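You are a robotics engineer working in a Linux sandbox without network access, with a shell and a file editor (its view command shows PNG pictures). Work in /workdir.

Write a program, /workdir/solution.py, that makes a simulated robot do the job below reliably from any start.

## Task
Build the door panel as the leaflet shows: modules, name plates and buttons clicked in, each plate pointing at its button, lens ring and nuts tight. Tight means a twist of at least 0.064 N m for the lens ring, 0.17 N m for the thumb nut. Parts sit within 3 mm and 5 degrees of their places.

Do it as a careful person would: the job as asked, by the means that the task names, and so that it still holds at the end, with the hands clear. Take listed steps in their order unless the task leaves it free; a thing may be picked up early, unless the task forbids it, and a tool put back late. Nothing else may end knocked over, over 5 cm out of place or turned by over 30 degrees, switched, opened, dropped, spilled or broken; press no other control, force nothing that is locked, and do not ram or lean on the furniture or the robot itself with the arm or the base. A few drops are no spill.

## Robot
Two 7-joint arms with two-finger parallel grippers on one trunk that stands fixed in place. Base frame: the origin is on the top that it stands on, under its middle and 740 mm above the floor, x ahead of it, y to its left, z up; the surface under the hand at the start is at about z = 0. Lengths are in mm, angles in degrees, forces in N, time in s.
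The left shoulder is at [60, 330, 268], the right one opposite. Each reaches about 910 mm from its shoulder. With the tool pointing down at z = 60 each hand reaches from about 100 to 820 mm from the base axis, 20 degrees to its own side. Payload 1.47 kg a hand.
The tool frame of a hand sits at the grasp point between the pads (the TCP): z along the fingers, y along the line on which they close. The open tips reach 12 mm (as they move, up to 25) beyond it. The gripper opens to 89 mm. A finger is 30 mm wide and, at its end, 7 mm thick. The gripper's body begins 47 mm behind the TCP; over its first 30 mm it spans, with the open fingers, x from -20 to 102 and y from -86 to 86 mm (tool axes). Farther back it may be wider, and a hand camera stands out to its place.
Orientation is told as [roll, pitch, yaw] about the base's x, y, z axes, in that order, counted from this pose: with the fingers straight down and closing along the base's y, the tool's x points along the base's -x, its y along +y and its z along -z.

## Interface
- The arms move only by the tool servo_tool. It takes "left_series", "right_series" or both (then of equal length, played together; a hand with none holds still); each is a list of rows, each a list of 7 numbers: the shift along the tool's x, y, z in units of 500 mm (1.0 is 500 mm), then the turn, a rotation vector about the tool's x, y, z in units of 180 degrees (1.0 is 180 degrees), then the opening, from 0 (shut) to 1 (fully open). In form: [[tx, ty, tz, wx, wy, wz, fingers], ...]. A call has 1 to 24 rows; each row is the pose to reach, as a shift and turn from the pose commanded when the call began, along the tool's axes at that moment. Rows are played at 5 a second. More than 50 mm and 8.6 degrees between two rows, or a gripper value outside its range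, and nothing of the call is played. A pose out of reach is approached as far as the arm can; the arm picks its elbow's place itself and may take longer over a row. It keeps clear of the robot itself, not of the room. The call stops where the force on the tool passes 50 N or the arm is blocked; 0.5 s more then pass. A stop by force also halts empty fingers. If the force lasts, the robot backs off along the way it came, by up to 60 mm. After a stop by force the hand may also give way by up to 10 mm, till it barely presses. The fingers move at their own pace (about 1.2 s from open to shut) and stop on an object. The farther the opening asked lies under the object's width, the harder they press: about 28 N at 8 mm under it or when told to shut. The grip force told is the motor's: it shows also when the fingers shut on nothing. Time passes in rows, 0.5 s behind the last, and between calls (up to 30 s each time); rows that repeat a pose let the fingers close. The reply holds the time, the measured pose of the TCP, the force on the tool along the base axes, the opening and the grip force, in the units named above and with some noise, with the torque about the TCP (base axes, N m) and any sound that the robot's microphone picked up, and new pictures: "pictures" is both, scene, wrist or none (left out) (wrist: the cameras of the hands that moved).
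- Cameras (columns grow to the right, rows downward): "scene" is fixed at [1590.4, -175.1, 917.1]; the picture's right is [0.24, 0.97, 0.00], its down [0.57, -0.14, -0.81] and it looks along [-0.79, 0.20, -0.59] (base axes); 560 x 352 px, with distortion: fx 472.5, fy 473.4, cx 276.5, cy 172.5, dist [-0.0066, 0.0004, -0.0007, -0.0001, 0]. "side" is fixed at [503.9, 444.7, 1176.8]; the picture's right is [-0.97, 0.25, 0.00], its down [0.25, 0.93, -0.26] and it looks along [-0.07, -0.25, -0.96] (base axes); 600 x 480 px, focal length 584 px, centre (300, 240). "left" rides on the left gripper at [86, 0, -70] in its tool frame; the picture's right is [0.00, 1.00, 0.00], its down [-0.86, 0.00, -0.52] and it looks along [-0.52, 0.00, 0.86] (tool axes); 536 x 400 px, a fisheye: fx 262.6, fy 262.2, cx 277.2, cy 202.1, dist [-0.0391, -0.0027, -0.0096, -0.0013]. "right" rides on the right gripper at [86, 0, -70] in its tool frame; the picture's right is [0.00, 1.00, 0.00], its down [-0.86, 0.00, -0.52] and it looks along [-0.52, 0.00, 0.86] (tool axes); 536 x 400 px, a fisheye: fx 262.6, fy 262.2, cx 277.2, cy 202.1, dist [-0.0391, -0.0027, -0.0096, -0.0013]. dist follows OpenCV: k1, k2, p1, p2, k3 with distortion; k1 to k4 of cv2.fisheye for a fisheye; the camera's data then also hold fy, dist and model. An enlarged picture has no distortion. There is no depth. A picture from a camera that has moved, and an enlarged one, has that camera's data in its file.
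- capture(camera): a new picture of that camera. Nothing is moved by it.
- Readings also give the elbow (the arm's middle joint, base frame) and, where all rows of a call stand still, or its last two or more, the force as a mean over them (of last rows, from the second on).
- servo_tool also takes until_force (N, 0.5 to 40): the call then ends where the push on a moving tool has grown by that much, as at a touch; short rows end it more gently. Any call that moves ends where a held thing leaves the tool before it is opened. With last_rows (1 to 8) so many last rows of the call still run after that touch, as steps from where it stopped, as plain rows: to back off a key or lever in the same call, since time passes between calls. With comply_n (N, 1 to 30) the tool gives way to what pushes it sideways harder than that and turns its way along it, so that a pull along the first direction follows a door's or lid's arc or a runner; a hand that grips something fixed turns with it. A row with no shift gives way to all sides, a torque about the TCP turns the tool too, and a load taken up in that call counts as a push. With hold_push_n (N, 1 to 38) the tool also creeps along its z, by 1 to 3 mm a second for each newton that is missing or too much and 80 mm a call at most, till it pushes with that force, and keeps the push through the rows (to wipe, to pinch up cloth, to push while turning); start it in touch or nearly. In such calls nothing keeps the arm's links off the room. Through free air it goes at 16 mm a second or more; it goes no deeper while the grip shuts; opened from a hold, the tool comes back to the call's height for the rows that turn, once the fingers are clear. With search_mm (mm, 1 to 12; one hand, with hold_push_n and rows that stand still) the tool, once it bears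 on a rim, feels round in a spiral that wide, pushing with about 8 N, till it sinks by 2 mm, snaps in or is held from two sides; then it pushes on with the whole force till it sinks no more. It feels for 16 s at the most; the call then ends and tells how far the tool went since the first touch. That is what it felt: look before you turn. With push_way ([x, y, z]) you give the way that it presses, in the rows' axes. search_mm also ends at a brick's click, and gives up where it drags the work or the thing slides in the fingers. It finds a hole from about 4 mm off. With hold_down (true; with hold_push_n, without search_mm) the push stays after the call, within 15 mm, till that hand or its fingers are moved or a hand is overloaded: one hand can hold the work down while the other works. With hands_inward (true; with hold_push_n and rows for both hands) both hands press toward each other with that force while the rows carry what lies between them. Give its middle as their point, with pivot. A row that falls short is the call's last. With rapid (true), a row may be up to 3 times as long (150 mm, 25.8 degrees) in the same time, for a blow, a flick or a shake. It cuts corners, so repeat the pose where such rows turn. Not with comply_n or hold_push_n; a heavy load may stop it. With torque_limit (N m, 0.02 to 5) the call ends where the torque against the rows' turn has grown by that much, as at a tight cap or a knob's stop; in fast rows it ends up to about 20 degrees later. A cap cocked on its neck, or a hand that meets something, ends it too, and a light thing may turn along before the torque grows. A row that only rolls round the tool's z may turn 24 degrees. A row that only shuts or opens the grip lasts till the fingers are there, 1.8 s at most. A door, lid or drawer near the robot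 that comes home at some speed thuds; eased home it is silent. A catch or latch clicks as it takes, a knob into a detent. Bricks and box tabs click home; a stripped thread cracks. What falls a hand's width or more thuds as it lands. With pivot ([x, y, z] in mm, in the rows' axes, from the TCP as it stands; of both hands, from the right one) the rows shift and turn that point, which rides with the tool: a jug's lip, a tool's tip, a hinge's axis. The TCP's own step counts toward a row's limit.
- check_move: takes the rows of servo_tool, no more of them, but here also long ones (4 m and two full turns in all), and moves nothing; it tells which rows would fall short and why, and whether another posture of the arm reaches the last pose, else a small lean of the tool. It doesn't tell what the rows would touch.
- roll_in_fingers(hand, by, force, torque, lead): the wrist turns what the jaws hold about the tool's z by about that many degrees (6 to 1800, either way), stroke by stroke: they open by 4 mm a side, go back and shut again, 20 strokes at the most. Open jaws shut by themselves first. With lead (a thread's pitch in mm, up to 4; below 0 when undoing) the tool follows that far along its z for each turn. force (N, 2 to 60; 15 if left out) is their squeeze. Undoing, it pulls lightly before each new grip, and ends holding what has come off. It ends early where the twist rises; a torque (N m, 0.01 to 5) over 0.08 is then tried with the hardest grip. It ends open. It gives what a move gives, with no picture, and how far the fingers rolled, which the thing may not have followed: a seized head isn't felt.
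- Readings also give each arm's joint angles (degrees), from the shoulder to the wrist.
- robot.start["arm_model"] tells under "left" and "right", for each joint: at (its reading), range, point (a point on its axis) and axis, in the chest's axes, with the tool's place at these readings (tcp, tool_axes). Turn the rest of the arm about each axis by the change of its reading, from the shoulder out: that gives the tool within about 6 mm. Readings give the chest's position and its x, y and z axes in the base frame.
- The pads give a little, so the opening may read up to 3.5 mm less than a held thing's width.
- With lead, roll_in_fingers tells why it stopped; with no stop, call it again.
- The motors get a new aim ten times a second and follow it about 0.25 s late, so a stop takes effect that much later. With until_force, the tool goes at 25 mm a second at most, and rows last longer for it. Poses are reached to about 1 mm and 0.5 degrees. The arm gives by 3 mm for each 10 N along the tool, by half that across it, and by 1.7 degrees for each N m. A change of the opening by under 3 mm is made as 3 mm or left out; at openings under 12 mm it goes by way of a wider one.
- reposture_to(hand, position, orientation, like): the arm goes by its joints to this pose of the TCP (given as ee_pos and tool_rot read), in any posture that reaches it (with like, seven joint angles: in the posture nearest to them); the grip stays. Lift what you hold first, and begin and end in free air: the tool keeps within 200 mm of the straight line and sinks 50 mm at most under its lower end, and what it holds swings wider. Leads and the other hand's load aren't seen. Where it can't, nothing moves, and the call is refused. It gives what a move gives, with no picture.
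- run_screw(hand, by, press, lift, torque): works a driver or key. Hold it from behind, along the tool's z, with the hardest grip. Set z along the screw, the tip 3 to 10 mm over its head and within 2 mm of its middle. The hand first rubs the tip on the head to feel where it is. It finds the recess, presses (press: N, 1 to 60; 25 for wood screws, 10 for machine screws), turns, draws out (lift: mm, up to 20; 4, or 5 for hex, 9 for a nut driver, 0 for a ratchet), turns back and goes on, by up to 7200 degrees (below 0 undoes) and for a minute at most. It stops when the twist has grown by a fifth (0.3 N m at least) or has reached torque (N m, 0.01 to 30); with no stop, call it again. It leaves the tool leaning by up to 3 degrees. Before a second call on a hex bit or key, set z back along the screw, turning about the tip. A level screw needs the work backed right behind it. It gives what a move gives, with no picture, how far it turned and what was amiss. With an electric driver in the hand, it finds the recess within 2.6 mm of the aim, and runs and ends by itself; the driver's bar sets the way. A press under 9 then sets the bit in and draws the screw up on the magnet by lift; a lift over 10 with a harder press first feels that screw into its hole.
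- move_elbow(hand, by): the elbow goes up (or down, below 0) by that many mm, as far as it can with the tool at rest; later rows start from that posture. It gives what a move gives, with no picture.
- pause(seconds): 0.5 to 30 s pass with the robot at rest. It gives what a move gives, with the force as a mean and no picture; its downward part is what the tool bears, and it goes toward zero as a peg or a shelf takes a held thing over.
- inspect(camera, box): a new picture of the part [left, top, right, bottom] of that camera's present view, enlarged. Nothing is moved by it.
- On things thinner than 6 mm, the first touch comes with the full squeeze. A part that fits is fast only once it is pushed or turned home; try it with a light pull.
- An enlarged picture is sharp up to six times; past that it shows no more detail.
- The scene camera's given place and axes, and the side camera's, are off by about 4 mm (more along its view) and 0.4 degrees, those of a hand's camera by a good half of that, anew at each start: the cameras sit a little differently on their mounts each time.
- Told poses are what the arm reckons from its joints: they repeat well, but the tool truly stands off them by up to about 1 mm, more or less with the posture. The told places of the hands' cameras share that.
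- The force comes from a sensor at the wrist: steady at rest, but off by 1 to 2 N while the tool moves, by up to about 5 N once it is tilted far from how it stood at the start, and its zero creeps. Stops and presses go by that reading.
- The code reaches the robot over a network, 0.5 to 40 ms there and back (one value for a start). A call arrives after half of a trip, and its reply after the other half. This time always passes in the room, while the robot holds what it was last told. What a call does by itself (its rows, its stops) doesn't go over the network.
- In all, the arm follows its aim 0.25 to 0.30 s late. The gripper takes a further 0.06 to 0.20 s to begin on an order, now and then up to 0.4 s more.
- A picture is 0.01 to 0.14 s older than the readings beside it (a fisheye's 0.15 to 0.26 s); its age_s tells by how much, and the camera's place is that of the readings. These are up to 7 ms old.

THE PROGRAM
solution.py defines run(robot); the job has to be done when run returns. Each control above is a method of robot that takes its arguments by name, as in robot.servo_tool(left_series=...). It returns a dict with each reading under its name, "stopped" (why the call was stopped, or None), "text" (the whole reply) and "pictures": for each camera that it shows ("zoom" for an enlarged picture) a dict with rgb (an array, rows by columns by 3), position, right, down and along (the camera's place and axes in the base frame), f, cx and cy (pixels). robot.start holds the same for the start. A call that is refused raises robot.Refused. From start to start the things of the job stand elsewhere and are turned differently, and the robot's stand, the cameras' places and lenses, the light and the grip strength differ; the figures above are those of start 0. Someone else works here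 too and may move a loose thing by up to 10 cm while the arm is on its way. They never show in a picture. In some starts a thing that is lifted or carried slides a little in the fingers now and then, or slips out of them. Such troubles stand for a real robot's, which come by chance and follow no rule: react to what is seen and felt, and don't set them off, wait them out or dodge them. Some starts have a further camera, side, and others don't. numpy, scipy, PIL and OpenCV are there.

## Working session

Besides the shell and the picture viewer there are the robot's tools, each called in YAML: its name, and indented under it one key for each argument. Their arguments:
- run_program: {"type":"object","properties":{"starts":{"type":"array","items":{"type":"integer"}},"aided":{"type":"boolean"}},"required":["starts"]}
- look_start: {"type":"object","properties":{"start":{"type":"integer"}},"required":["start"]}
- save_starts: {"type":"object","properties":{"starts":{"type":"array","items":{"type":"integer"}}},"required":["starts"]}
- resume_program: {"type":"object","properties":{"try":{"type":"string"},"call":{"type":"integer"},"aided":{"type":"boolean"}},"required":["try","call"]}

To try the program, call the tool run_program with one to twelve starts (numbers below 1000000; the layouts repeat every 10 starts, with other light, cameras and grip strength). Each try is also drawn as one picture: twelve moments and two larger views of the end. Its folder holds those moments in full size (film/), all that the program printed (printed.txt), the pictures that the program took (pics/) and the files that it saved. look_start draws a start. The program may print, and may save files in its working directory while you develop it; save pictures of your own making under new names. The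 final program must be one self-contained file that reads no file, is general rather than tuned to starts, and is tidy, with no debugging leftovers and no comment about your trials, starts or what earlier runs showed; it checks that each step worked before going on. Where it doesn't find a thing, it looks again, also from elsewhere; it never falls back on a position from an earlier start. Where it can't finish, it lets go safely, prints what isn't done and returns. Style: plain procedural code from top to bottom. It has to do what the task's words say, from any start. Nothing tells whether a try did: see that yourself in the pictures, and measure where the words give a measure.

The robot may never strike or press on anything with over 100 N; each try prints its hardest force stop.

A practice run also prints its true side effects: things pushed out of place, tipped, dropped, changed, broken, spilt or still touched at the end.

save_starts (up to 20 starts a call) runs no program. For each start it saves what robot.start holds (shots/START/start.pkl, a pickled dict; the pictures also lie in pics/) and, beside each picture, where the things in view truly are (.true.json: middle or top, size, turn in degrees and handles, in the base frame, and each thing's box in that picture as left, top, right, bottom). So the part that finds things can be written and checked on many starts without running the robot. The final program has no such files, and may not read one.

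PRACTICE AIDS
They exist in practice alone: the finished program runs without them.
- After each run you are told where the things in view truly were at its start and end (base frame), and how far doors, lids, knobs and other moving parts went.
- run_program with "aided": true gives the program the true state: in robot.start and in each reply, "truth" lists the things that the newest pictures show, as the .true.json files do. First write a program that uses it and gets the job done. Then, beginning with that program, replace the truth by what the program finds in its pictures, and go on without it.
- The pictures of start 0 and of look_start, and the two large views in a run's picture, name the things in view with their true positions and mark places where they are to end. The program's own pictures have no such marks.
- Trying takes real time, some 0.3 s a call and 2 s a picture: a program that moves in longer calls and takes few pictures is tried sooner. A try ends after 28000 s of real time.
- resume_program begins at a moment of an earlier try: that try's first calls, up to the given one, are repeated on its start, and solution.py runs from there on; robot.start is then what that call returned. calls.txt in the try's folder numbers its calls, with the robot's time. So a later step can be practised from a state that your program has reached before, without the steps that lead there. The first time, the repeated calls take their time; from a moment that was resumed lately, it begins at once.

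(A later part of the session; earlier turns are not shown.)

View /workdir/v/a.png

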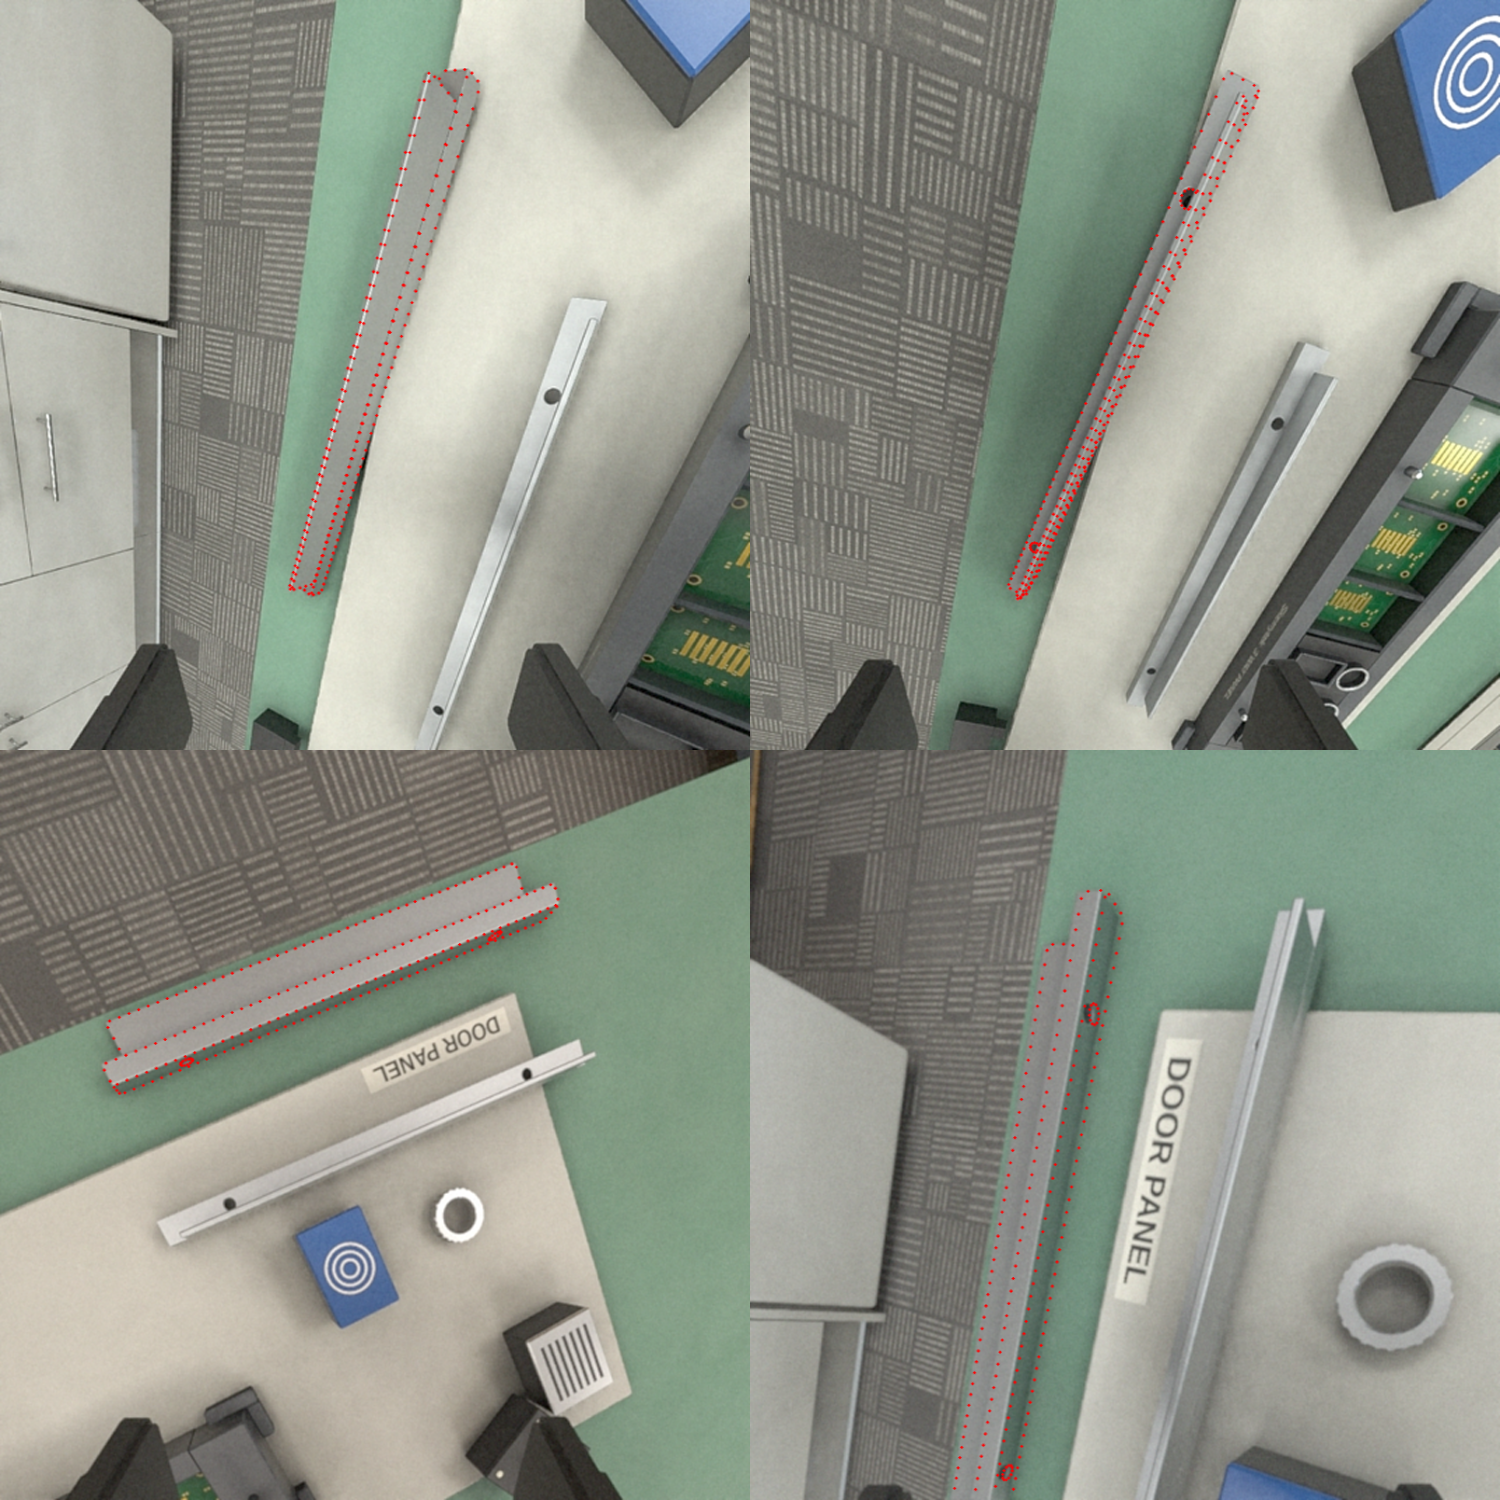

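```bash
cd /workdir && wc -l src/*.py && ls runs | tail -20 && cat lg2.sh && cat build.sh && ls x
```

```text
    97 src/a_base.py
   181 src/b_models.py
   160 src/c_fit.py
    84 src/d_arm.py
    87 src/e_room.py
   244 src/f_move.py
   123 src/g_find.py
    61 src/g_look.py
   315 src/h_scene.py
   209 src/i_plan.py
   185 src/j_hand.py
   140 src/jj_leaflet.py
   263 src/k_build.py
  2149 total
036_start96
036_start97
036_start98
036_start99
037_start110
037_start111
037_start112
037_start113
037_start114
037_start116
037_start117
037_start119
038_start120
038_start121
038_start122
038_start123
038_start124
038_start126
038_start127
038_start128
#!/bin/bash
# ./lg2.sh RUN [N]: troubles and finds only
grep -v "refused\|^ *$" $1/printed.txt | awk '/ t=[0-9]+ real/{f=1} f' | grep -v " press \| panel [0-9.]* d\[ *-\?[012]\.\| grip \| in hand 0\.[2-9]\| touch \| seated 0\.[3-9]\| roll \| search \| confirm 0\.[3-9]\| c[0-5]\.[0-9] w\|reposture" | sed -E 's/ +/ /g; s/ real=[0-9]+//; s/ tip\[[^]]*\]//' | cut -c1-125 | uniq | head -${2:-40}
#!/bin/bash
# ./build.sh            -> final solution.py (development hooks stripped)
# ./build.sh x/foo.py   -> src + experiment files
if [ $# -eq 0 ]; then cat src/*.py | grep -v -E '^\s*(note|say|checkpoint)\(' > solution.py; else cat src/*.py "$@" > solution.py; fi
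dbg.py
drop.py
e10.py
e11.py
e12.py
e13.py
e14.py
e20.py
e21.py
e22.py
e30.py
e7.py
e8.py
e9.py
full.py
m0.py
res.py
stop.py
tumble.py
```

```bash
cd /workdir && cat src/k_build.py
```

```text
# ---------------------------------------------------------------- building
# Seats are poses in the panel's frame. For each kind: how far above its seat a part first meets
# the panel, and how far above it the part stays when it is in but not yet pressed or screwed home.

ENTRY = dict.fromkeys(BAYS, 18) | dict(ring=6, plate=6, button=6, rail=8, block=30, nut=10)
PROUD = dict.fromkeys(BAYS, 3.5) | dict(ring=2, plate=1.2, button=1, rail=0, block=4, nut=6)
CLICKING = (*BAYS, "plate", "button")
THREADS = dict(ring=(0.75, 0.11), nut=(1.0, 0.27))  # pitch and tightening torque in N m
STEPS = ([(kind, pose([(x, 0, 12)])) for kind, x in BAYS.items()] + [("ring", pose([(BAYS["camera"], 0, 42)]))]
         + [(colour + " plate", pose([(x, PLATE_Y, PANEL_TOP)])) for colour, x in ROWS.items()]
         + [("button", pose([(x, BUTTON_Y, PANEL_TOP)])) for x in ROWS.values()]
         + 2 * [("rail", spin([0, 180]) @ pose((0, RAIL_Y, PANEL_TOP)))]
         + 2 * [("block", spin([0, 180]) @ pose((STUD_X, 0, PANEL_TOP)))]
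         + 2 * [("nut", spin([0, 180]) @ pose((STUD_X, 0, PANEL_TOP + 20)))])


def limit_of(kind):
    """The height above its seat below which a part is in, and not on a rim."""
    return 13 if kind in BAYS else min(PROUD[kind] + 4, (PROUD[kind] + ENTRY[kind]) / 2)


def seat_view(hand, seat):
    return photo(hand, [apply(panel()["pose"] @ seat, (0, 0, 10))], 90)


def panel_seen(views, cover):
    """The panel's pose as these views show it, with the parts that are in; a further part covers some of it."""
    form = shape([moved((thing["form"]["edges"], thing["form"]["solids"]), thing.get("seat", pose()))
                  for thing in THINGS if thing["done"] or thing is panel()])
    T = fit(form, panel()["pose"], views, (1.5, 1.5, 0.7, 0.1, 0.1, 0.2), (3, 2, 1.5, 1, 0.7, 0.5), [cover])
    note("panel", panel(), edge_score(form, T, views, [cover]), inverse(cover["pose"]) @ T @ inverse(panel()["pose"]) @ cover["pose"])
    return T if edge_score(form, T, views, [cover]) > 0.2 else panel()["pose"]


def fetch(name, seats):
    """Picks up a part of this name in a way that lets it be set in; returns the hand and the seat."""
    kind = name.split()[-1]
    seats = np.concatenate([alike(kind, seat) for seat in seats])
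    goals = lifted(panel()["pose"] @ seats, min(PROUD[kind], 4))
    for worst in (7, 11, 14, 14):
        if not loose_parts(name) and not find_again(name, centre(panel())):
            raise Trouble(f"the {name} is not in sight")
        loose, plans = loose_parts(name), []
        for thing in loose:
            if not any(plan["cost"] < 3 for plan in plans):
                plans += filter(None, [plan_move(thing, goals, 0, worst, kind in THREADS)])
        if not plans and kind == "rail" and any(hand_over(thing) for thing in loose if rest_of(thing) > 45):
            continue
        plan = cheapest(plans) or next(filter(None, map(plan_set_down, loose + neighbours(loose[0]))), None)
        if not plan:
            drag_free(loose[0])
            continue
        take(plan)
        glide(plan["hand"], lifted(tool(plan["hand"]), 70))
        if plans:
            return plan["hand"], seats[np.argmin(np.abs(goals - plan["goal"]).max((1, 2)))]
        put_down(plan["hand"], plan["goal"])
        plan["thing"]["lost"] = plan["rough"] or plan["start"][2, :3] @ plan["goal"][2, :3] < 0.7  # it may have toppled
        find_lost()
    raise Trouble(f"no hand can take the {name}")


def set_in(hand, seat):
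    """Lowers the held part into its seat."""
    thing = held(hand)
    kind, above = thing["kind"], lifted(seat, ENTRY[thing["kind"]] + 22)
    go(hand, lifted(panel()["pose"] @ above, 20) @ thing["hold"])
    if not set_elbow(hand, [panel()["pose"] @ T @ thing["hold"] for T in (above, seat)]):
        raise Trouble(f"the {hand} arm has no room to set the {thing['name']} in")
    for _ in range(3):
        glide(hand, panel()["pose"] @ above @ thing["hold"])
        measure(hand, thing)
        aim = panel_seen([seat_view(hand, seat)], thing) @ seat
        glide(hand, lifted(aim, ENTRY[kind] + 4) @ thing["hold"])
        settle(hand, lifted(aim, ENTRY[kind] + 4) @ thing["hold"], 0.8 if kind in BAYS else 0.4)
        touch(hand, lifted(aim, min(PROUD[kind], 4) - 3.5) @ thing["hold"], 12 if kind in BAYS else 5, 1.5)
        note("touch", thing, 0, inverse(aim) @ thing["pose"])
        if (thing["pose"] - aim)[2, 3] > limit_of(kind) - 1.2:
            play(hand, [tool(hand)] * 2, hold_push_n=8, push_way=downward(hand), search_mm=3)
            note("search", thing, 0, inverse(aim) @ thing["pose"])
        if (thing["pose"] - aim)[2, 3] < limit_of(kind) and length((thing["pose"] - aim)[:2, 3]) < 4.5:
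            return thing
        glide(hand, lifted(tool(hand), 20), 10)
    raise Trouble(f"the {thing['name']} does not go in")


def sits(thing, seat, views, highest):
    """Whether the views show a part in its seat, at most this much too high."""
    T = panel_seen(views, thing)
    others = [other for other in resting(thing) if other["done"]] + [dict(panel(), pose=T)]
    fits = [fit(thing["form"], lifted(way, height), views, (0.5, 0.5, 2, 2, 2, 2), (1.5, 1, 0.7, 0.5, 0.5), others)
            for way in either_way(thing["kind"], T @ seat) for height in np.arange(0, ENTRY[thing["kind"]] + 1, 2.5)]
    turned = length(turn_of(inverse(T @ seat) @ np.array(fits))) > 90
    scores = [edge_score(thing["form"], found, views, others) for found in fits] - 0.07 * turned / len(views)
    off, score = inverse(T @ seat) @ fits[np.argmax(scores)], max(scores)
    note("seated", thing, score, off)
    good = score > 0.15 and length(off[:2, 3]) < 2.5 and off[2, 3] < highest and length(turn_of(off)) < 4.5
    thing.update(pose=panel()["pose"] @ seat @ off, lost=not good and score < 0.35)
    return good


def check_seat(hand, thing, seat, highest):
    """Makes sure by a picture that a part which the hand has left sits in its seat."""
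    glide(hand, lifted(tool(hand), max(corners_of(thing)[:, 2].max() + 72 - tool(hand)[2, 3], 0)))
    if not sits(thing, seat, [seat_view(hand, seat)], highest):
        raise Trouble(f"the {thing['name']} does not seem to be in its seat")


def left_in_seat(name, seats):
    """A part that an earlier attempt has left in one of the seats, as seen from two sides, and that seat."""
    for thing, seat in product(loose_parts(name), seats):
        T, views = panel()["pose"] @ seat, []
        if length((thing["pose"] - T)[:2, 3]) < 10:
            thing["pose"] = lifted(T, PROUD[thing["kind"]])
            study([top_of(corners_of(thing))], views)
            unfixed = thing["kind"] in THREADS or thing["kind"] in CLICKING and not STATE["clicks"]
            if views and sits(thing, seat, views, limit_of(thing["kind"]) + 1 if unfixed else 2.5):
                return thing, seat
    return None


def press(thing, seat):
    """Presses a part home with the finger tips, until it clicks."""
    opening, top = (24, 29.4) if thing["kind"] == "camera" else (0, thing["form"]["corners"][:, 2].max())
    tools = panel()["pose"] @ seat @ spin(np.arange(0, 360, 30)) @ pose((0, 0, top + tip_reach(opening))) @ DOWN
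    costs = [best_posture(hand, tools)[1] + np.abs(polar(hand, tools)[:, 5] - polar(hand, tool(hand))[5]) / 90
             + length((tool(hand) - tools[0])[:3, 3]) / 100 + reluctance(thing, hand, tools) for hand in HANDS]
    which, k = np.unravel_index(np.argmin(costs), np.shape(costs))
    hand, home = HANDS[which], tools[k]
    thing["tried"].append((hand, home))
    go(hand, lifted(home, 50), opening)
    check_seat(hand, thing, seat, limit_of(thing["kind"]) + 1)
    set_elbow(hand, [home])
    glide(hand, lifted(home, 3 + (inverse(panel()["pose"] @ seat) @ thing["pose"])[2, 3]))
    free, slant = force_on(hand), apply(spin(bearing_of(hand, home[:3, 3])), (-0.45, 0, -1))
    for _ in range(24):
        push, left = force_on(hand) - free, (tool(hand) - home)[2, 3]
        jolt = push[2] * left > 125 + 15 * len(thing["tried"])  # the part would shoot home too hard
        if push[2] > (12 if STATE["clicks"] else 48) or left < -5 or jolt:
            break
        step = slant * (3 if push[2] < 38 else 1.5) + push * (0.25, 0.25, 0)  # the arm gives upward and outward
        if play(hand, [pose(step) @ tool(hand)] * 2)["stopped"]:
            break
        note("press", thing, STATE["clicks"], inverse(home) @ tool(hand))
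    glide(hand, lifted(tool(hand), 50), 15)
    if not STATE["clicks"]:
        raise Trouble(f"the {thing['name']} did not click in")


def screw(thing, seat):
    """Turns a ring or nut until it is tight."""
    if not thing["hand"]:
        plan = plan_move(thing, thing["pose"][None], 0, 14, True)
        if not plan:
            raise Trouble(f"no hand can turn the {thing['name']}")
        take(plan)
    (lead, torque), hand = THREADS[thing["kind"]], thing["hand"]
    thing["hand"], stops = None, 0
    for _ in range(8):
        reply = order("roll_in_fingers", hand=hand, by=1800, force=60 if stops else 15, torque=torque, lead=lead)
        note("roll", thing, 0, inverse(thing["pose"]) @ tool(hand) @ inverse(thing["hold"]))
        slip = re.search(r"too hard.*?about ([\d.]+) N m", reply["text"])
        stops += "rose to the torque" in reply["text"] or bool(slip and float(slip[1]) > 0.8 * torque)
        if stops == 2 or gap(hand) < thing["width"] / 2:
            break
    OPENING[hand] = gap(hand)
    glide(hand, backed(tool(hand), 30), 15)
    if stops < 2:
        raise Trouble(f"the {thing['name']} does not get tight")
    check_seat(hand, thing, seat, 2.5)


def bring(name, seats):
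    """Fetches a part and sets it in; returns it and its seat. A part that is to be turned stays in the hand."""
    find_lost()
    hand, seat = fetch(name, seats)
    STATE["clicks"] = 0
    thing = set_in(hand, seat)
    thing["tried"] = []
    if thing["kind"] not in THREADS:
        let_go(hand)
        if STATE["clicks"] or thing["kind"] not in CLICKING:
            check_seat(hand, thing, seat, 2.5)
    return thing, seat


def install(name, seats):
    """Brings a part into its seat and makes it fast."""
    thing, seat = left_in_seat(name, seats) or bring(name, seats)
    if thing["kind"] in THREADS:
        screw(thing, seat)
    elif thing["kind"] in CLICKING and not STATE["clicks"]:
        press(thing, seat)
    thing.update(done=True, seat=seat, pose=panel()["pose"] @ seat)


def steps_left():
    """The leaflet's steps that are not yet done, each with the seats that are still free."""
    done, steps = [thing for thing in THINGS if thing["done"]], []
    for name, seats in STEPS:
        free = [seat for seat in seats if all(length((thing["seat"] - seat)[:3, 3]) > 1 for thing in done)]
        if len(free) > sum(name == other for other, _ in steps) * (len(seats) - 1):
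            steps.append((name, free))
    return steps


def build():
    """Works through the leaflet's steps in their order; a step that fails is tried again."""
    failures = 0
    while steps_left():
        name, seats = steps_left()[0]
        try:
            for hand in HANDS if failures else ():
                free_hand(hand)
            install(name, seats)
            failures = 0
        except Trouble as trouble:
            print(f"{name}: {trouble}")
            failures += 1
            if failures == 8:
                raise


def look_around():
    """Finds the leaflet, the panel and the parts."""
    views = []
    for _ in range(3):
        views += overviews(SURVEY)
        T = None if things_of("leaflet") else find_leaflet(views)
        if T is not None:
            add_thing("leaflet", "leaflet", T)
        T = find_panel(views)
        if T is not None:
            break
    else:
        raise Trouble("the panel is not in sight")
    add_thing("panel", "panel", T)
    add_thing("mat", "mat", T)
    views = clear_panel(views)
    T = pose_of_axes(*(calibrate("right", views) + calibrate("left", views))[:3].T / 2)
    for thing in things_of("panel", "mat"):
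        thing["pose"] = T
    find_parts([name for name, _ in STEPS], views, *TABLE)


def run(robot):
    begin(robot)
    try:
        for hand in HANDS:
            glide(hand, lifted(tool(hand), 400 - tool(hand)[2, 3]))
        for hand in HANDS:
            reposture(hand, ARM[hand]["home"], ARM[hand]["parked"][0])
        look_around()
        build()
        put_leaflet_back()
    except Trouble as trouble:
        print(f"Giving up: {trouble}. Parts not in place:", ", ".join(name for name, _ in steps_left()) or "none")
    for hand in HANDS:
        with suppress(Trouble):
            free_hand(hand)
            park(hand)
```

```bash
cd /workdir && cat src/j_hand.py
```

```text
# ---------------------------------------------------------------- taking and putting

def either_way(kind, T):
    """The pose and, for a part that has a direction, that pose turned round."""
    return T @ spin([0, 180] if PERIOD[kind] == 360 else [0])


def loose_parts(name):
    return [thing for thing in THINGS if thing["name"] == name and not thing["done"]]


def find_again(name, near):
    """Looks for one more part of this name: around a point, then all over the table, then on the panel."""
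    spot, views, known = apply(inverse(panel()["pose"]), near)[:2], [], len(THINGS)
    stops = sorted(SURVEY, key=lambda s: length(s[1] - near[:2]))
    for some, reach in ((stops[:3], 130 + SHAPES[name.split()[-1]]["size"].max() / 2), (stops[3:], 1500)):
        views += overviews(sorted(some))
        if not find_parts([name], views, np.maximum(spot - reach, TABLE[0]), np.minimum(spot + reach, TABLE[1])):
            break
    else:
        find_tumbled(name, views)
    return THINGS[-1] if len(THINGS) > known else None


def find_lost():
    """Looks for the parts that are not where they were."""
    lost = [thing for thing in THINGS if thing.get("lost")]
    THINGS[:] = [thing for thing in THINGS if not thing.get("lost")]
    for thing in lost:
        found = find_again(thing["name"], centre(thing))
        if found:
            found.update(found_again=True, tried=thing["tried"])


def confirm(hand, thing):
    """Fits a resting part anew from where the hand waits, and makes sure that it is still there."""
    form, others = thing["form"], screens(thing)
    views = [photo(hand, corners_of(thing), 15)]
    if seen(views[0], apply(thing["pose"], form["points"]), others).mean() < 0.4:
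        return
    plumb = np.arange(3) == np.argmax(np.abs(thing["pose"][2, :3]))
    slack = np.r_[np.where(plumb, 0.3, 3), np.where(plumb, 8, 0.5)]
    starts = [T for way in either_way(thing["kind"], thing["pose"]) for T in aside(way)]
    fits = [fit(form, T, views, slack, (2, 1.5, 1, 0.7, 0.5, 0.5), others) for T in starts]
    turned = length(turn_of(inverse(thing["pose"]) @ np.array(fits))) > 90
    scores = [edge_score(form, T, views, others) for T in fits] - 0.04 * turned
    note("confirm", thing, max(scores), inverse(thing["pose"]) @ fits[np.argmax(scores)])
    if max(scores) < (0.15 if thing.get("found_again") else 0.3):
        thing["lost"] = True
        raise Trouble(f"the {thing['name']} is not where it was")
    name, thing["pose"] = thing["name"], fits[np.argmax(scores)]
    thing["name"] = name_of(thing["kind"], thing["pose"], views)
    if thing["name"] != name:
        raise Trouble(f"what seemed to be the {name} is the {thing['name']}")
    if turned[np.argmax(scores)]:
        raise Trouble(f"the {name} lies the other way round")


def grip(hand, thing, hold, width, spare=10, run_up=30):
    """Goes in from where the hand waits, and closes the fingers on a thing."""
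    aim = thing["pose"] @ hold
    if not set_elbow(hand, [backed(aim, run_up), aim]):
        raise Trouble(f"the {hand} arm has no room to take the {thing['name']}")
    glide(hand, backed(aim, run_up))
    if not touch(hand, aim, 5, 4):
        settle(hand, aim, 0.9)
    if length(tool(hand)[:3, 3] - aim[:3, 3]) > 2.5:
        raise Trouble(f"the fingers met something on the way to the {thing['name']}")
    set_fingers(hand, max(width - spare, 0))
    note("grip", thing, gap(hand) - width, inverse(aim) @ tool(hand))
    if not max(width - 0.4 * spare, 1) < gap(hand) < width + 0.4 * spare - 2:
        set_fingers(hand, opening_for(width, spare))
        thing["lost"] = True
        raise Trouble(f"the fingers did not close on the {thing['name']}")
    off = (inverse(aim) @ tool(hand))[:3, 3] * (1, 0, 1)
    thing.update(hand=hand, width=min(width, round(gap(hand) + 0.5)), hold=hold @ pose(off), found_again=False)


def take(plan):
    """Grips a part as planned."""
    hand, thing = plan["hand"], plan["thing"]
    say(plan)
    thing["pose"] = plan["start"]
    thing["tried"].append((hand, plan["start"] @ plan["hold"]))
    go(hand, hover(thing["pose"] @ plan["hold"]), opening_for(plan["width"], 10))
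    confirm(hand, thing)
    grip(hand, thing, plan["hold"], plan["width"], 55 if plan["rough"] else 10)


def drag_free(thing):
    """Drags a part that no hand can take to where one can."""
    plan = plan_drag(thing)
    if not plan:
        raise Trouble(f"no hand can take the {thing['name']}")
    hand, start, end = plan
    go(hand, hover(start), 0)
    if not set_elbow(hand, [start, end]):
        raise Trouble(f"the {hand} arm has no room to drag the {thing['name']}")
    thing["lost"] = True
    glide(hand, backed(start, 30))
    glide(hand, lifted(start, 5), 10)
    if touch(hand, lifted(start, -4), 3, 1):
        note("touch", thing, 0, inverse(start) @ tool(hand))
        play(hand, line(tool(hand), end - start + tool(hand), 4), hold_push_n=6, push_way=downward(hand))
        note("touch", thing, 0, inverse(end) @ tool(hand))
    glide(hand, lifted(tool(hand), 5), 10)
    glide(hand, hover(tool(hand)), 15)
    find_lost()


def measure(hand, thing):
    """Fits a held part anew, since it may have shifted between the fingers."""
    form, views = thing["form"], [photo(hand, corners_of(thing), 8)]
    pinched = np.arange(3) == np.argmax(np.abs(thing["hold"][:3, 1]))
    plumb = np.arange(3) == np.argmax(np.abs(thing["pose"][2, :3]))
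    slack = np.r_[np.where(pinched | plumb, 0.35, 1), np.where(pinched, 3, 0.5)]
    fits = [fit(form, thing["pose"], views, slack, (1.5, 1, 0.7, 0.5, 0.5))]
    scores = [edge_score(form, fits[0], views)]
    if scores[0] < 0.35 or length(apply(fits[0], form["middle"]) - centre(thing)) > 1.2:
        slack = np.r_[np.where(pinched, 0.3, np.where(plumb, 5, 0.7)), np.where(pinched, 10, 1)]
        fits += [fit(form, lifted(thing["pose"], -down), views, slack, (3, 2, 1.5, 1, 0.7, 0.5, 0.5)) for down in (0, 3, 6)]
        scores += [edge_score(form, T, views) - 0.01 for T in fits[1:]]
    note("in hand", thing, max(scores), inverse(tool(hand)) @ fits[np.argmax(scores)] @ thing["hold"])
    if max(scores) > 0.15:
        thing.update(pose=fits[np.argmax(scores)], hold=inverse(fits[np.argmax(scores)]) @ tool(hand))


def let_go(hand, spare=6):
    """Opens the fingers and draws the hand back."""
    thing = held(hand)
    thing["hand"] = None
    set_fingers(hand, opening_for(thing["width"], spare))
    glide(hand, backed(tool(hand), 30), 15)


def put_down(hand, goal):
    """Lowers the held part onto the mat or table and leaves it there."""
    thing = held(hand)
    go(hand, lifted(goal, 60) @ thing["hold"])
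    measure(hand, thing)
    glide(hand, lifted(goal, 12) @ thing["hold"])
    ground = min(clearance(thing["form"], goal[None], [top])[0] for top in things_of("table", "mat"))
    touch(hand, lifted(goal, -ground - 3) @ thing["hold"], 4, 1.5)
    let_go(hand)
    thing["pose"] = lifted(goal, -ground)
    glide(hand, lifted(tool(hand), 50))


def free_hand(hand):
    """After a mishap: lifts the hand clear, and puts down what it still holds."""
    thing = held(hand)
    if thing:
        glide(hand, lifted(tool(hand), max(110 - corners_of(thing)[:, 2].min(), 0)))
        goals, extras = spare_poses(thing, rest_of(thing))
        group = dict(width=thing["width"], holds=thing["hold"][None], cost=[0])
        costs = turn_costs(hand, [group], goals)[0] + extras
        costs += [min(room_costs(thing, group, T, 6)[0], 50) if cost < np.inf else 0 for T, cost in zip(goals, costs)]
        put_down(hand, goals[np.argmin(costs)])
    elif tool(hand)[2, 3] < 110:
        glide(hand, hover(tool(hand)), 15)


def hand_over(rail):
    """Stands up a rail that lies on its side, if a hand can lift it: the other takes it over by its flange."""
    meetings = pose((400, 0, 220)) @ spin([[180], [0]]) @ pose(turn=(-45, 0, 0))
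    plan = cheapest(plan_move(rail, goals, 0, 18, hands=[hand]) for hand, goals in zip(HANDS, meetings))
    if not plan:
        return False
    giver, taker = plan["hand"], OTHER[plan["hand"]]
    take(plan)
    glide(giver, lifted(tool(giver), 70))
    go(giver, plan["goal"] @ rail["hold"])
    measure(giver, rail)
    x, turn = np.array(list(product(range(-70, 71, 5), (0, 180)))).T
    holds = pose(np.outer(x, (1, 0, 0)) + (0, 5.5, 17 + tip_reach(3))) @ spin(turn) @ DOWN
    room = clearance(hand_shape(3, 17), rail["pose"] @ holds, [dict(form=hand_shape(10, 20), pose=tool(giver))], 15)
    hold = holds[np.argmin(best_posture(taker, rail["pose"] @ holds)[1] + np.abs(x) / 25 - room)]
    go(taker, backed(rail["pose"] @ hold, 60), 17)
    grip(taker, rail, hold, 3)
    set_fingers(giver, 20)
    glide(giver, backed(tool(giver), 100), 15)
    free_hand(taker)
    return True
```

```bash
cd /workdir && cat src/h_scene.py
```

```text
# ---------------------------------------------------------------- finding the things

def raised_points(views):
    """Points well above the table, from features that two views share."""
    sift, matcher = cv2.SIFT_create(1200, contrastThreshold=0.02), cv2.BFMatcher()
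    features, points = [], [np.zeros((0, 3))]
    for view in views:
        keys, codes = sift.detectAndCompute(cv2.cvtColor(view["rgb"], cv2.COLOR_RGB2GRAY), None)
        if len(keys) > 10:
            rays = np.c_[(cv2.KeyPoint_convert(keys) - view["centre"]) / view["f"], np.ones(len(keys))]
            features.append((eye(view)[:3, 3], unit(rays @ eye(view)[:3, :3].T), codes))
    for (a, rays_a, codes_a), (b, rays_b, codes_b) in combinations(features, 2):
        if 50 < length(a - b) < 350:
            pairs = np.array([(m.queryIdx, m.trainIdx) for m, second in matcher.knnMatch(codes_a, codes_b, 2)
                              if m.distance < 0.8 * second.distance], int).reshape(-1, 2)
            u, v = rays_a[pairs[:, 0]], rays_b[pairs[:, 1]]
            across = np.cross(u, v)
            far = np.sum(np.cross(b - a, v) * across, 1) / (length(across) ** 2 + 1e-9)
            met = a + far[:, None] * u
            points.append(met[(np.abs(unit(across) @ (b - a)) < 4) & (far > 120) & (met[:, 2] > 45) & (met[:, 2] < 330)])
    return np.concatenate(points)


def main_plane(points):
    """A frame on the plane that holds most of the points, and how many it holds."""
    a, b, c = points[np.random.default_rng(0).integers(len(points), size=(3, 1500))]
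    normals = unit(np.cross(b - a, c - a))
    near = (np.abs(normals @ points.T - np.sum(normals * a, 1)[:, None]) < 4) & (length(normals) > 0.5)[:, None]
    chosen = points[near[np.argmax(near.sum(1))]]
    middle = np.median(chosen, 0)
    normal = np.linalg.svd(chosen - chosen.mean(0), full_matrices=False)[2][2]
    normal = normal * np.sign(normal[2])
    return pose(middle + normal * (normal @ (chosen.mean(0) - middle)), turn_onto(UP, normal)), len(chosen)


def find_leaflet(views):
    """The pose of the leaflet's stand, or None."""
    form, points = SHAPES["leaflet"], raised_points(views)
    plane, count = main_plane(points) if len(points) > 30 else (None, 0)
    if count < 30:
        return None
    grid = cells((-400, -400), (400, 400))
    found = search(form, spin(np.arange(360)) @ pose((0, -150, 0)), edge_maps(views, plane, grid), grid)
    return fit(form, plane @ found[0][0], views, (4, 4, 4, 1.5, 1.5, 1.5), (6, 4, 3, 2, 2)) if found else None


def find_panel(views):
    """The pose of the panel's chassis on its mat, or None."""
    form, grid, others = SHAPES["panel"], cells((100, -400), (800, 400)), things_of("leaflet")
    found = search(form, ways_to_lie("panel", UP, [MAT_TOP]), edge_maps(views, pose(), grid, others), grid)
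    slack = (5, 5, 0.1, 0.05, 0.05, 2)
    fits = [fit(SHAPES["station"], T, views, slack, (12, 9, 6, 4, 3, 2), others) for T, _ in found[:3]]
    scores = [edge_score(SHAPES["station"], T, views, others, 2.5) for T in fits]
    return fits[np.argmax(scores)] if max(scores, default=0) > 0.2 else None


def panel():
    return things_of("panel")[0]


def screens(*but):
    """The things that can hide a part from a camera."""
    return [thing for thing in resting(*but) if thing["kind"] not in ("table", "mat")]


def mat_rim(points):
    """How far points in the panel's frame lie outside the mat, seen from above."""
    return np.max(np.abs(points[..., :2] - SHAPES["mat"]["middle"][:2]) - SHAPES["mat"]["size"][:2] / 2, -1)


def clutter(views, grid, others):
    """How unlike the bare mat or table (0 to 1) each cell of a grid in the panel's frame looks."""
    rim = mat_rim(grid)
    points, maps = apply(panel()["pose"], grid - MAT_TOP * (rim > 0)[..., None] * UP), []
    for view in views:
        shown = (shown_cells(view, points, others) > 0) & (np.abs(rim) > 4)
        image = np.log(cv2.GaussianBlur(sample(view["rgb"], project(view, points)).astype(np.float32), (0, 0), 1) + 8)
        image = np.dstack([150 * image.mean(2), 500 * np.diff(image, axis=2)])
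        for ground in (shown & (rim < 0), shown & (rim > 0)):
            image[ground] -= np.median(image[ground], 0) if ground.any() else 0
        image = image * shown[..., None] + 128
        coarse = np.pad(np.clip(image[::3, ::3], 0, 255).astype(np.uint8), ((1, 1), (1, 1), (0, 0)), constant_values=128)
        image -= cv2.resize(cv2.medianBlur(coarse, 27)[1:-1, 1:-1], image.shape[1::-1])
        image[..., 0] = np.maximum(image[..., 0], 0.4 * image[..., 0])  # shadows count less
        maps.append(np.where(shown, length(image), np.inf))
    count = np.isfinite(maps).sum(0)
    typical = np.take_along_axis(np.sort(maps, 0), count[None] // 2, 0)[0]
    return np.where(count > 0, np.clip(typical / np.where(rim < 0, 15, 36) - 0.6, 0, 1), 0.3)


def footprints(things, grid, margin):
    """The cells of a grid in the panel's frame that lie under the things, or within a margin of them."""
    covered = np.zeros(grid.shape[:2], np.uint8)
    for thing in things:
        for body in thing["form"]["solids"]:
            corners = apply(inverse(panel()["pose"]) @ thing["pose"], body["corners"]) - grid[0, 0]
            cv2.fillConvexPoly(covered, cv2.convexHull(np.round(corners[:, :2] / CELL).astype(np.int32)), 1)
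    return cv2.distanceTransform(1 - covered, cv2.DIST_L2, 5) * CELL <= margin


def blobs(filled, grid, least):
    """The cells of each patch of clutter that no known thing explains and that has this area at least."""
    patches = cv2.morphologyEx((filled > 0.5).astype(np.uint8), cv2.MORPH_CLOSE, np.ones((7, 7)))
    labels, count = ndimage.label(ndimage.binary_opening(patches & ~footprints(screens(), grid, 5), np.ones((4, 4))))
    found = (grid[labels == k + 1] for k in range(count))
    return [blob for blob in found if len(blob) * CELL ** 2 >= least]


def propped(form, T):
    """The pose tilted as if the shape lay across the mat's rim."""
    points = apply(T, form["corners"])
    ground = MAT_TOP * (mat_rim(apply(inverse(panel()["pose"]), points)) < 0)
    foot = vec(*points.mean(0)[:2], points[:, 2].min())
    x, y, height = np.linalg.lstsq(np.c_[(points - foot)[:, :2], np.ones(len(points))], ground, rcond=None)[0]
    return lifted(turned_about(T, foot, turn_onto(UP, vec(-x, -y, 1))), height - foot[2])


def levelled(kind, T):
    """The pose made exactly level if the part lies nearly so, wholly on the mat or wholly off it."""
    form = SHAPES[kind]
    up = min((apply(T, way) - T[:3, 3] for way in RESTS[kind]), key=lambda way: angle_between(way, UP))
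    level = turned_about(T, apply(T, form["middle"]), turn_onto(up, UP))
    points = apply(level, form["corners"])
    on_mat = mat_rim(apply(inverse(panel()["pose"]), points)) < 0
    level = lifted(level, MAT_TOP * on_mat.any() - points[:, 2].min())
    shift = length(points - apply(T, form["corners"])).max() + length(apply(level, form["corners"]) - points).max()
    return level if on_mat.all() == on_mat.any() and shift < 3 else T


def name_of(kind, T, views):
    """What a part is called. Name plates differ by colour, which glare washes out on some faces."""
    if kind != "plate":
        return kind
    points = apply(T, SHAPES[kind]["middle"] + AROUND * (6.5, 9, 5.5))
    red, green, blue = np.concatenate([sample(view["rgb"], project(view, points)) for view in views]).T + 8.0
    greenness, yellowness = np.percentile([green / red, red / blue], 80, axis=1)
    return ("yellow" if yellowness > 1.65 else "green" if greenness > 1.3 else "white") + " plate"


def hands_by_distance(point):
    return sorted(HANDS, key=lambda hand: length(point - ARM[hand]["shoulder"]))


def bearing_of(hand, point):
    return heading(point - ARM[hand]["shoulder"])


def from_new_side(points, origin, views):
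    """Whether a camera at the origin sees the points from another side than the views do."""
    middle = points.mean(0)
    return all(angle_between(origin - middle, eye(view)[:3, 3] - points).min() > 13 for view in views)


def sharp_views(points, views):
    """The views that show the points large and unhidden, each from another side."""
    middle, span, sharp = points.mean(0), length(np.ptp(points, axis=0)), []
    for view in views[::-1]:
        scale = view["f"] / max(apply(inverse(eye(view)), middle)[2], 50)
        if (scale > min(2.6, 230 / span) and from_new_side(points, eye(view)[:3, 3], sharp)
                and seen(view, points, screens()).mean() > 0.7):
            sharp.append(view)
    return sharp


def top_of(points):
    """The points, raised to just above the highest of them."""
    return points * (1, 1, 0) + (points[:, 2].max() + 1) * UP


def study(spots, views):
    """Adds views until each spot, a cloud of points, shows sharply from two sides."""
    for points in spots:
        middle, span = points.mean(0), length(np.ptp(points, axis=0))
        for hand in np.repeat(hands_by_distance(middle), 2).tolist():
            sharp = sharp_views(points, views)
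            earlier = [eye(view)[:3, 3] + point - middle for view in sharp for point in points[::4]]
            if len(sharp) >= 2 or not come_to_see(hand, middle, max(200, span), bearing_of(hand, middle), earlier):
                continue
            for other in spots:
                sharp = sharp_views(other, views)
                if other is points or (len(sharp) < 2 and in_sight(hand, other)
                                       and from_new_side(other, (tool(hand) @ MOUNT[hand])[:3, 3], sharp)):
                    views.append(photo(hand, other, 35))


def hollow(kind, thing):
    """How deep a part can lie within the outline of a thing."""
    return (18 if kind in BAYS else 5) * (thing is panel())


def merit_of(kind, T, views, others):
    """How well a resting part's pose explains the views, less what it hovers above things or sinks into them."""
    below = things_of("table", "mat") + others
    gaps = vec(*(clearance(SHAPES[kind], T[None], [thing])[0] for thing in below))
    amiss = max(gaps.min(), -np.min(gaps + [hollow(kind, thing) for thing in below]))
    return edge_score(SHAPES[kind], T, views, others) * (0.95 + 0.05 * T[2, 2]) - 0.04 * max(amiss - 1, 0)


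def best_fit(kind, starts, views, others, lean=1):
    """The best pose of a resting part from several starts: merit, kind, pose. A level start may lean that much."""
    form, fits = SHAPES[kind], []
    for T in starts:
        plumb = np.abs(T[2, :3]) > 0.999
        slack = (3, 3, 3, *np.where(plumb | ~plumb.any(), 8, lean))
        fits.append(fit(form, T, views, slack, (3, 2, 1.5, 1, 0.7, 0.5), others))
    return max(((merit_of(kind, T, views, others), kind, T) for T in fits), key=lambda option: option[0])


def aside(T):
    return pose([(0, 0, 0), (2, 0, 0), (-2, 0, 0), (0, 2, 0), (0, -2, 0)]) @ T


def nearby(kind, T):
    """Poses that a fit may have missed: a little aside, the other way round, or the right way up."""
    middle = pose(SHAPES[kind]["middle"] * UP)
    turned = T @ middle @ pose(turn=180 * np.eye(3)) @ inverse(middle)
    return [*aside(T), *(other for other in turned if other[2, 2] > -0.7)]


def fits_in(kind, views, layer, grid, filled, effort):
    """The likeliest poses of a kind of part on a grid, some for each way to lie, with their merit."""
    form, others = SHAPES[kind], screens()
    for up in RESTS[kind]:
        peaks = [T for T, _ in search(form, ways_to_lie(kind, up, (-MAT_TOP, 0)), layer, grid, filled)[:30]]
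        peaks = panel()["pose"] @ np.reshape(peaks, (-1, 4, 4))
        peaks = peaks[clearance(form, peaks, others) > -3][:1 + effort ** 2]
        for T, turn in product(peaks, {period_of(kind, up) * k / 2 / effort for k in range(2 * effort)}):
            level = turned_about(T, apply(T, form["middle"] * UP), turn * UP)
            tilted = propped(form, level)
            starts = [level, tilted] if np.abs(tilted - level)[2].max() > 0.02 else [level]
            yield best_fit(kind, starts, views, others, effort ** 3)


def find_parts(names, wide, low, high):
    """Looks for the named parts in a region of the panel's frame and adds them; returns the names left."""
    names, views, grid = list(names), [], cells(low, high)
    for (group, area), (least, effort) in product(((LARGE, 700), (SMALL, 130)), ((0.45, 1), (0.3, 2))):
        kinds, options = sorted({name.split()[-1] for name in names} & set(group)), []
        if not kinds:
            continue
        filled = clutter(wide, grid, screens())
        patches = sorted(blobs(filled, grid, area), key=lambda blob: blob[:, 0].mean())
        spots = [apply(panel()["pose"], blob[::len(blob) // 30 + 1] + 8 * UP) for blob in patches]
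        study(spots, views)
        for blob, points in zip(patches, spots):
            sharp, window = sharp_views(points, views)[:3], cells(blob.min(0)[:2] - 20, blob.max(0)[:2] + 20)
            layer = edge_maps(sharp, panel()["pose"], window, screens(), fine=3)
            inside = sample(filled.astype(np.float32), (window - grid[0, 0])[..., :2] / CELL)
            fits = [option for kind in kinds if sharp and SHAPES[kind]["size"].max() < 1.5 * length(np.ptp(blob, axis=0)) + 10
                    for option in fits_in(kind, sharp, layer, window, inside, effort)]
            for _, kind, T in sorted(fits, key=lambda option: -option[0])[:6]:
                merit, _, T = best_fit(kind, nearby(kind, T), sharp, screens())
                options.append((merit, name_of(kind, T, sharp), levelled(kind, T)))
        for merit, name, T in sorted(options, key=lambda option: -option[0]):
            kind = name.split()[-1]
            if merit > least and name in names and clearance(SHAPES[kind], T[None], screens())[0] > -3:
                add_thing(name, kind, T)
                note(name, THINGS[-1], merit, T)
                names.remove(name)
    return names


def places_in(kind, views, low, high):
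    """The likeliest poses of a part that lies on or against other things, in a region of the panel's frame."""
    form, frame, grid, levels = SHAPES[kind], panel()["pose"], cells(low, high), np.arange(-1, 23)
    points = grid + levels[:, None, None, None] * LEVEL * UP
    gaps = [distance(thing["form"]["solids"], apply(inverse(thing["pose"]) @ frame, points)) for thing in resting()]
    room = np.min([gap + hollow(kind, thing) for gap, thing in zip(gaps, resting())], 0)
    layer, nearest = edge_maps(views, frame, grid, things_of(*TALL), fine=2), np.min(gaps, 0)
    stacks = [np.array([layer(level, direction) for level in levels]) * (nearest > 3) for direction in range(8)]
    possible = (room > form["size"].min() / 2 - 3) & (nearest < form["size"].max() / 2 + 4)
    return frame @ search_space(form, stacks, points, possible)


def fit_tumbled(name, spots, margin, wide):
    """The merit and pose of the best fit of a part that lies any way up near some spots in the panel's frame."""
    kind, views, points, options = name.split()[-1], [], np.concatenate(spots)[:, :2], []
    study([apply(panel()["pose"], spot) for spot in spots], views)
    starts = places_in(kind, views + wide, points.min(0) - margin, points.max(0) + margin) if views else []
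    for _, _, T in sorted((best_fit(kind, [T], views, screens(), 8) for T in starts), key=lambda option: -option[0])[:5]:
        points = top_of(apply(T, SHAPES[kind]["corners"]))
        study([points], views)
        merit, _, T = best_fit(kind, nearby(kind, T), views, screens(), 8)
        if name_of(kind, T, sharp_views(points, views) or views) == name:
            options.append((merit, T))
    return max(options, key=lambda option: option[0], default=(0, pose()))


def find_tumbled(name, wide):
    """Looks for a part that leans on the panel or on another part, or else lies on the panel, and adds it."""
    kind, grid, options = name.split()[-1], cells(*TABLE), []
    size, beside = SHAPES[kind]["size"].max(), grid[footprints(things_of(*RESTS), grid, 12) | (np.abs(mat_rim(grid)) < 60)]
    for blob in blobs(clutter(wide, grid, screens()), grid, 2 * size + 50):
        if np.isin(blob @ (1, 1j, 0), beside @ (1, 1j, 0)).any() and 0.4 < length(np.ptp(blob, axis=0)) / size < 3:
            options.append(fit_tumbled(name, [blob[::len(blob) // 30 + 1] + 12 * UP], 25, []))
    if all(merit < 0.4 for merit, _ in options):
        spots = [AROUND * (45, 40, 10) + (x, 0, 50) for x in (-120, -40, 40, 120)]
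        options.append(fit_tumbled(name, spots, size / 3 + 20, wide))
    merit, T = max(options, key=lambda option: option[0])
    note("tumbled", None, merit, T)
    if merit > 0.3:
        add_thing(name, kind, T)


def calibrate(hand, views):
    """Corrects the mount of a hand's camera from views of the panel with the hand turned different ways."""
    for x, turn in ((-60, -80), (-90, 0), (90, 0), (60, 80)):
        point = apply(panel()["pose"], (x, 0, PANEL_TOP))
        if come_to_see(hand, point, 250, bearing_of(hand, point) + turn):
            views.append(photo(hand, [point], 120))
    own, slack = [view for view in views if view["hand"] == hand], (3, 3, 0.1, 0.05, 0.05, 0.5)
    T = fit(SHAPES["station"], panel()["pose"], own, slack, (5, 4, 3, 2, 1.5), things_of("leaflet"), hand)
    return fit(SHAPES["panel"], T, own, slack, (1.5, 1, 0.7, 0.5, 0.5), things_of("leaflet"), hand)
```

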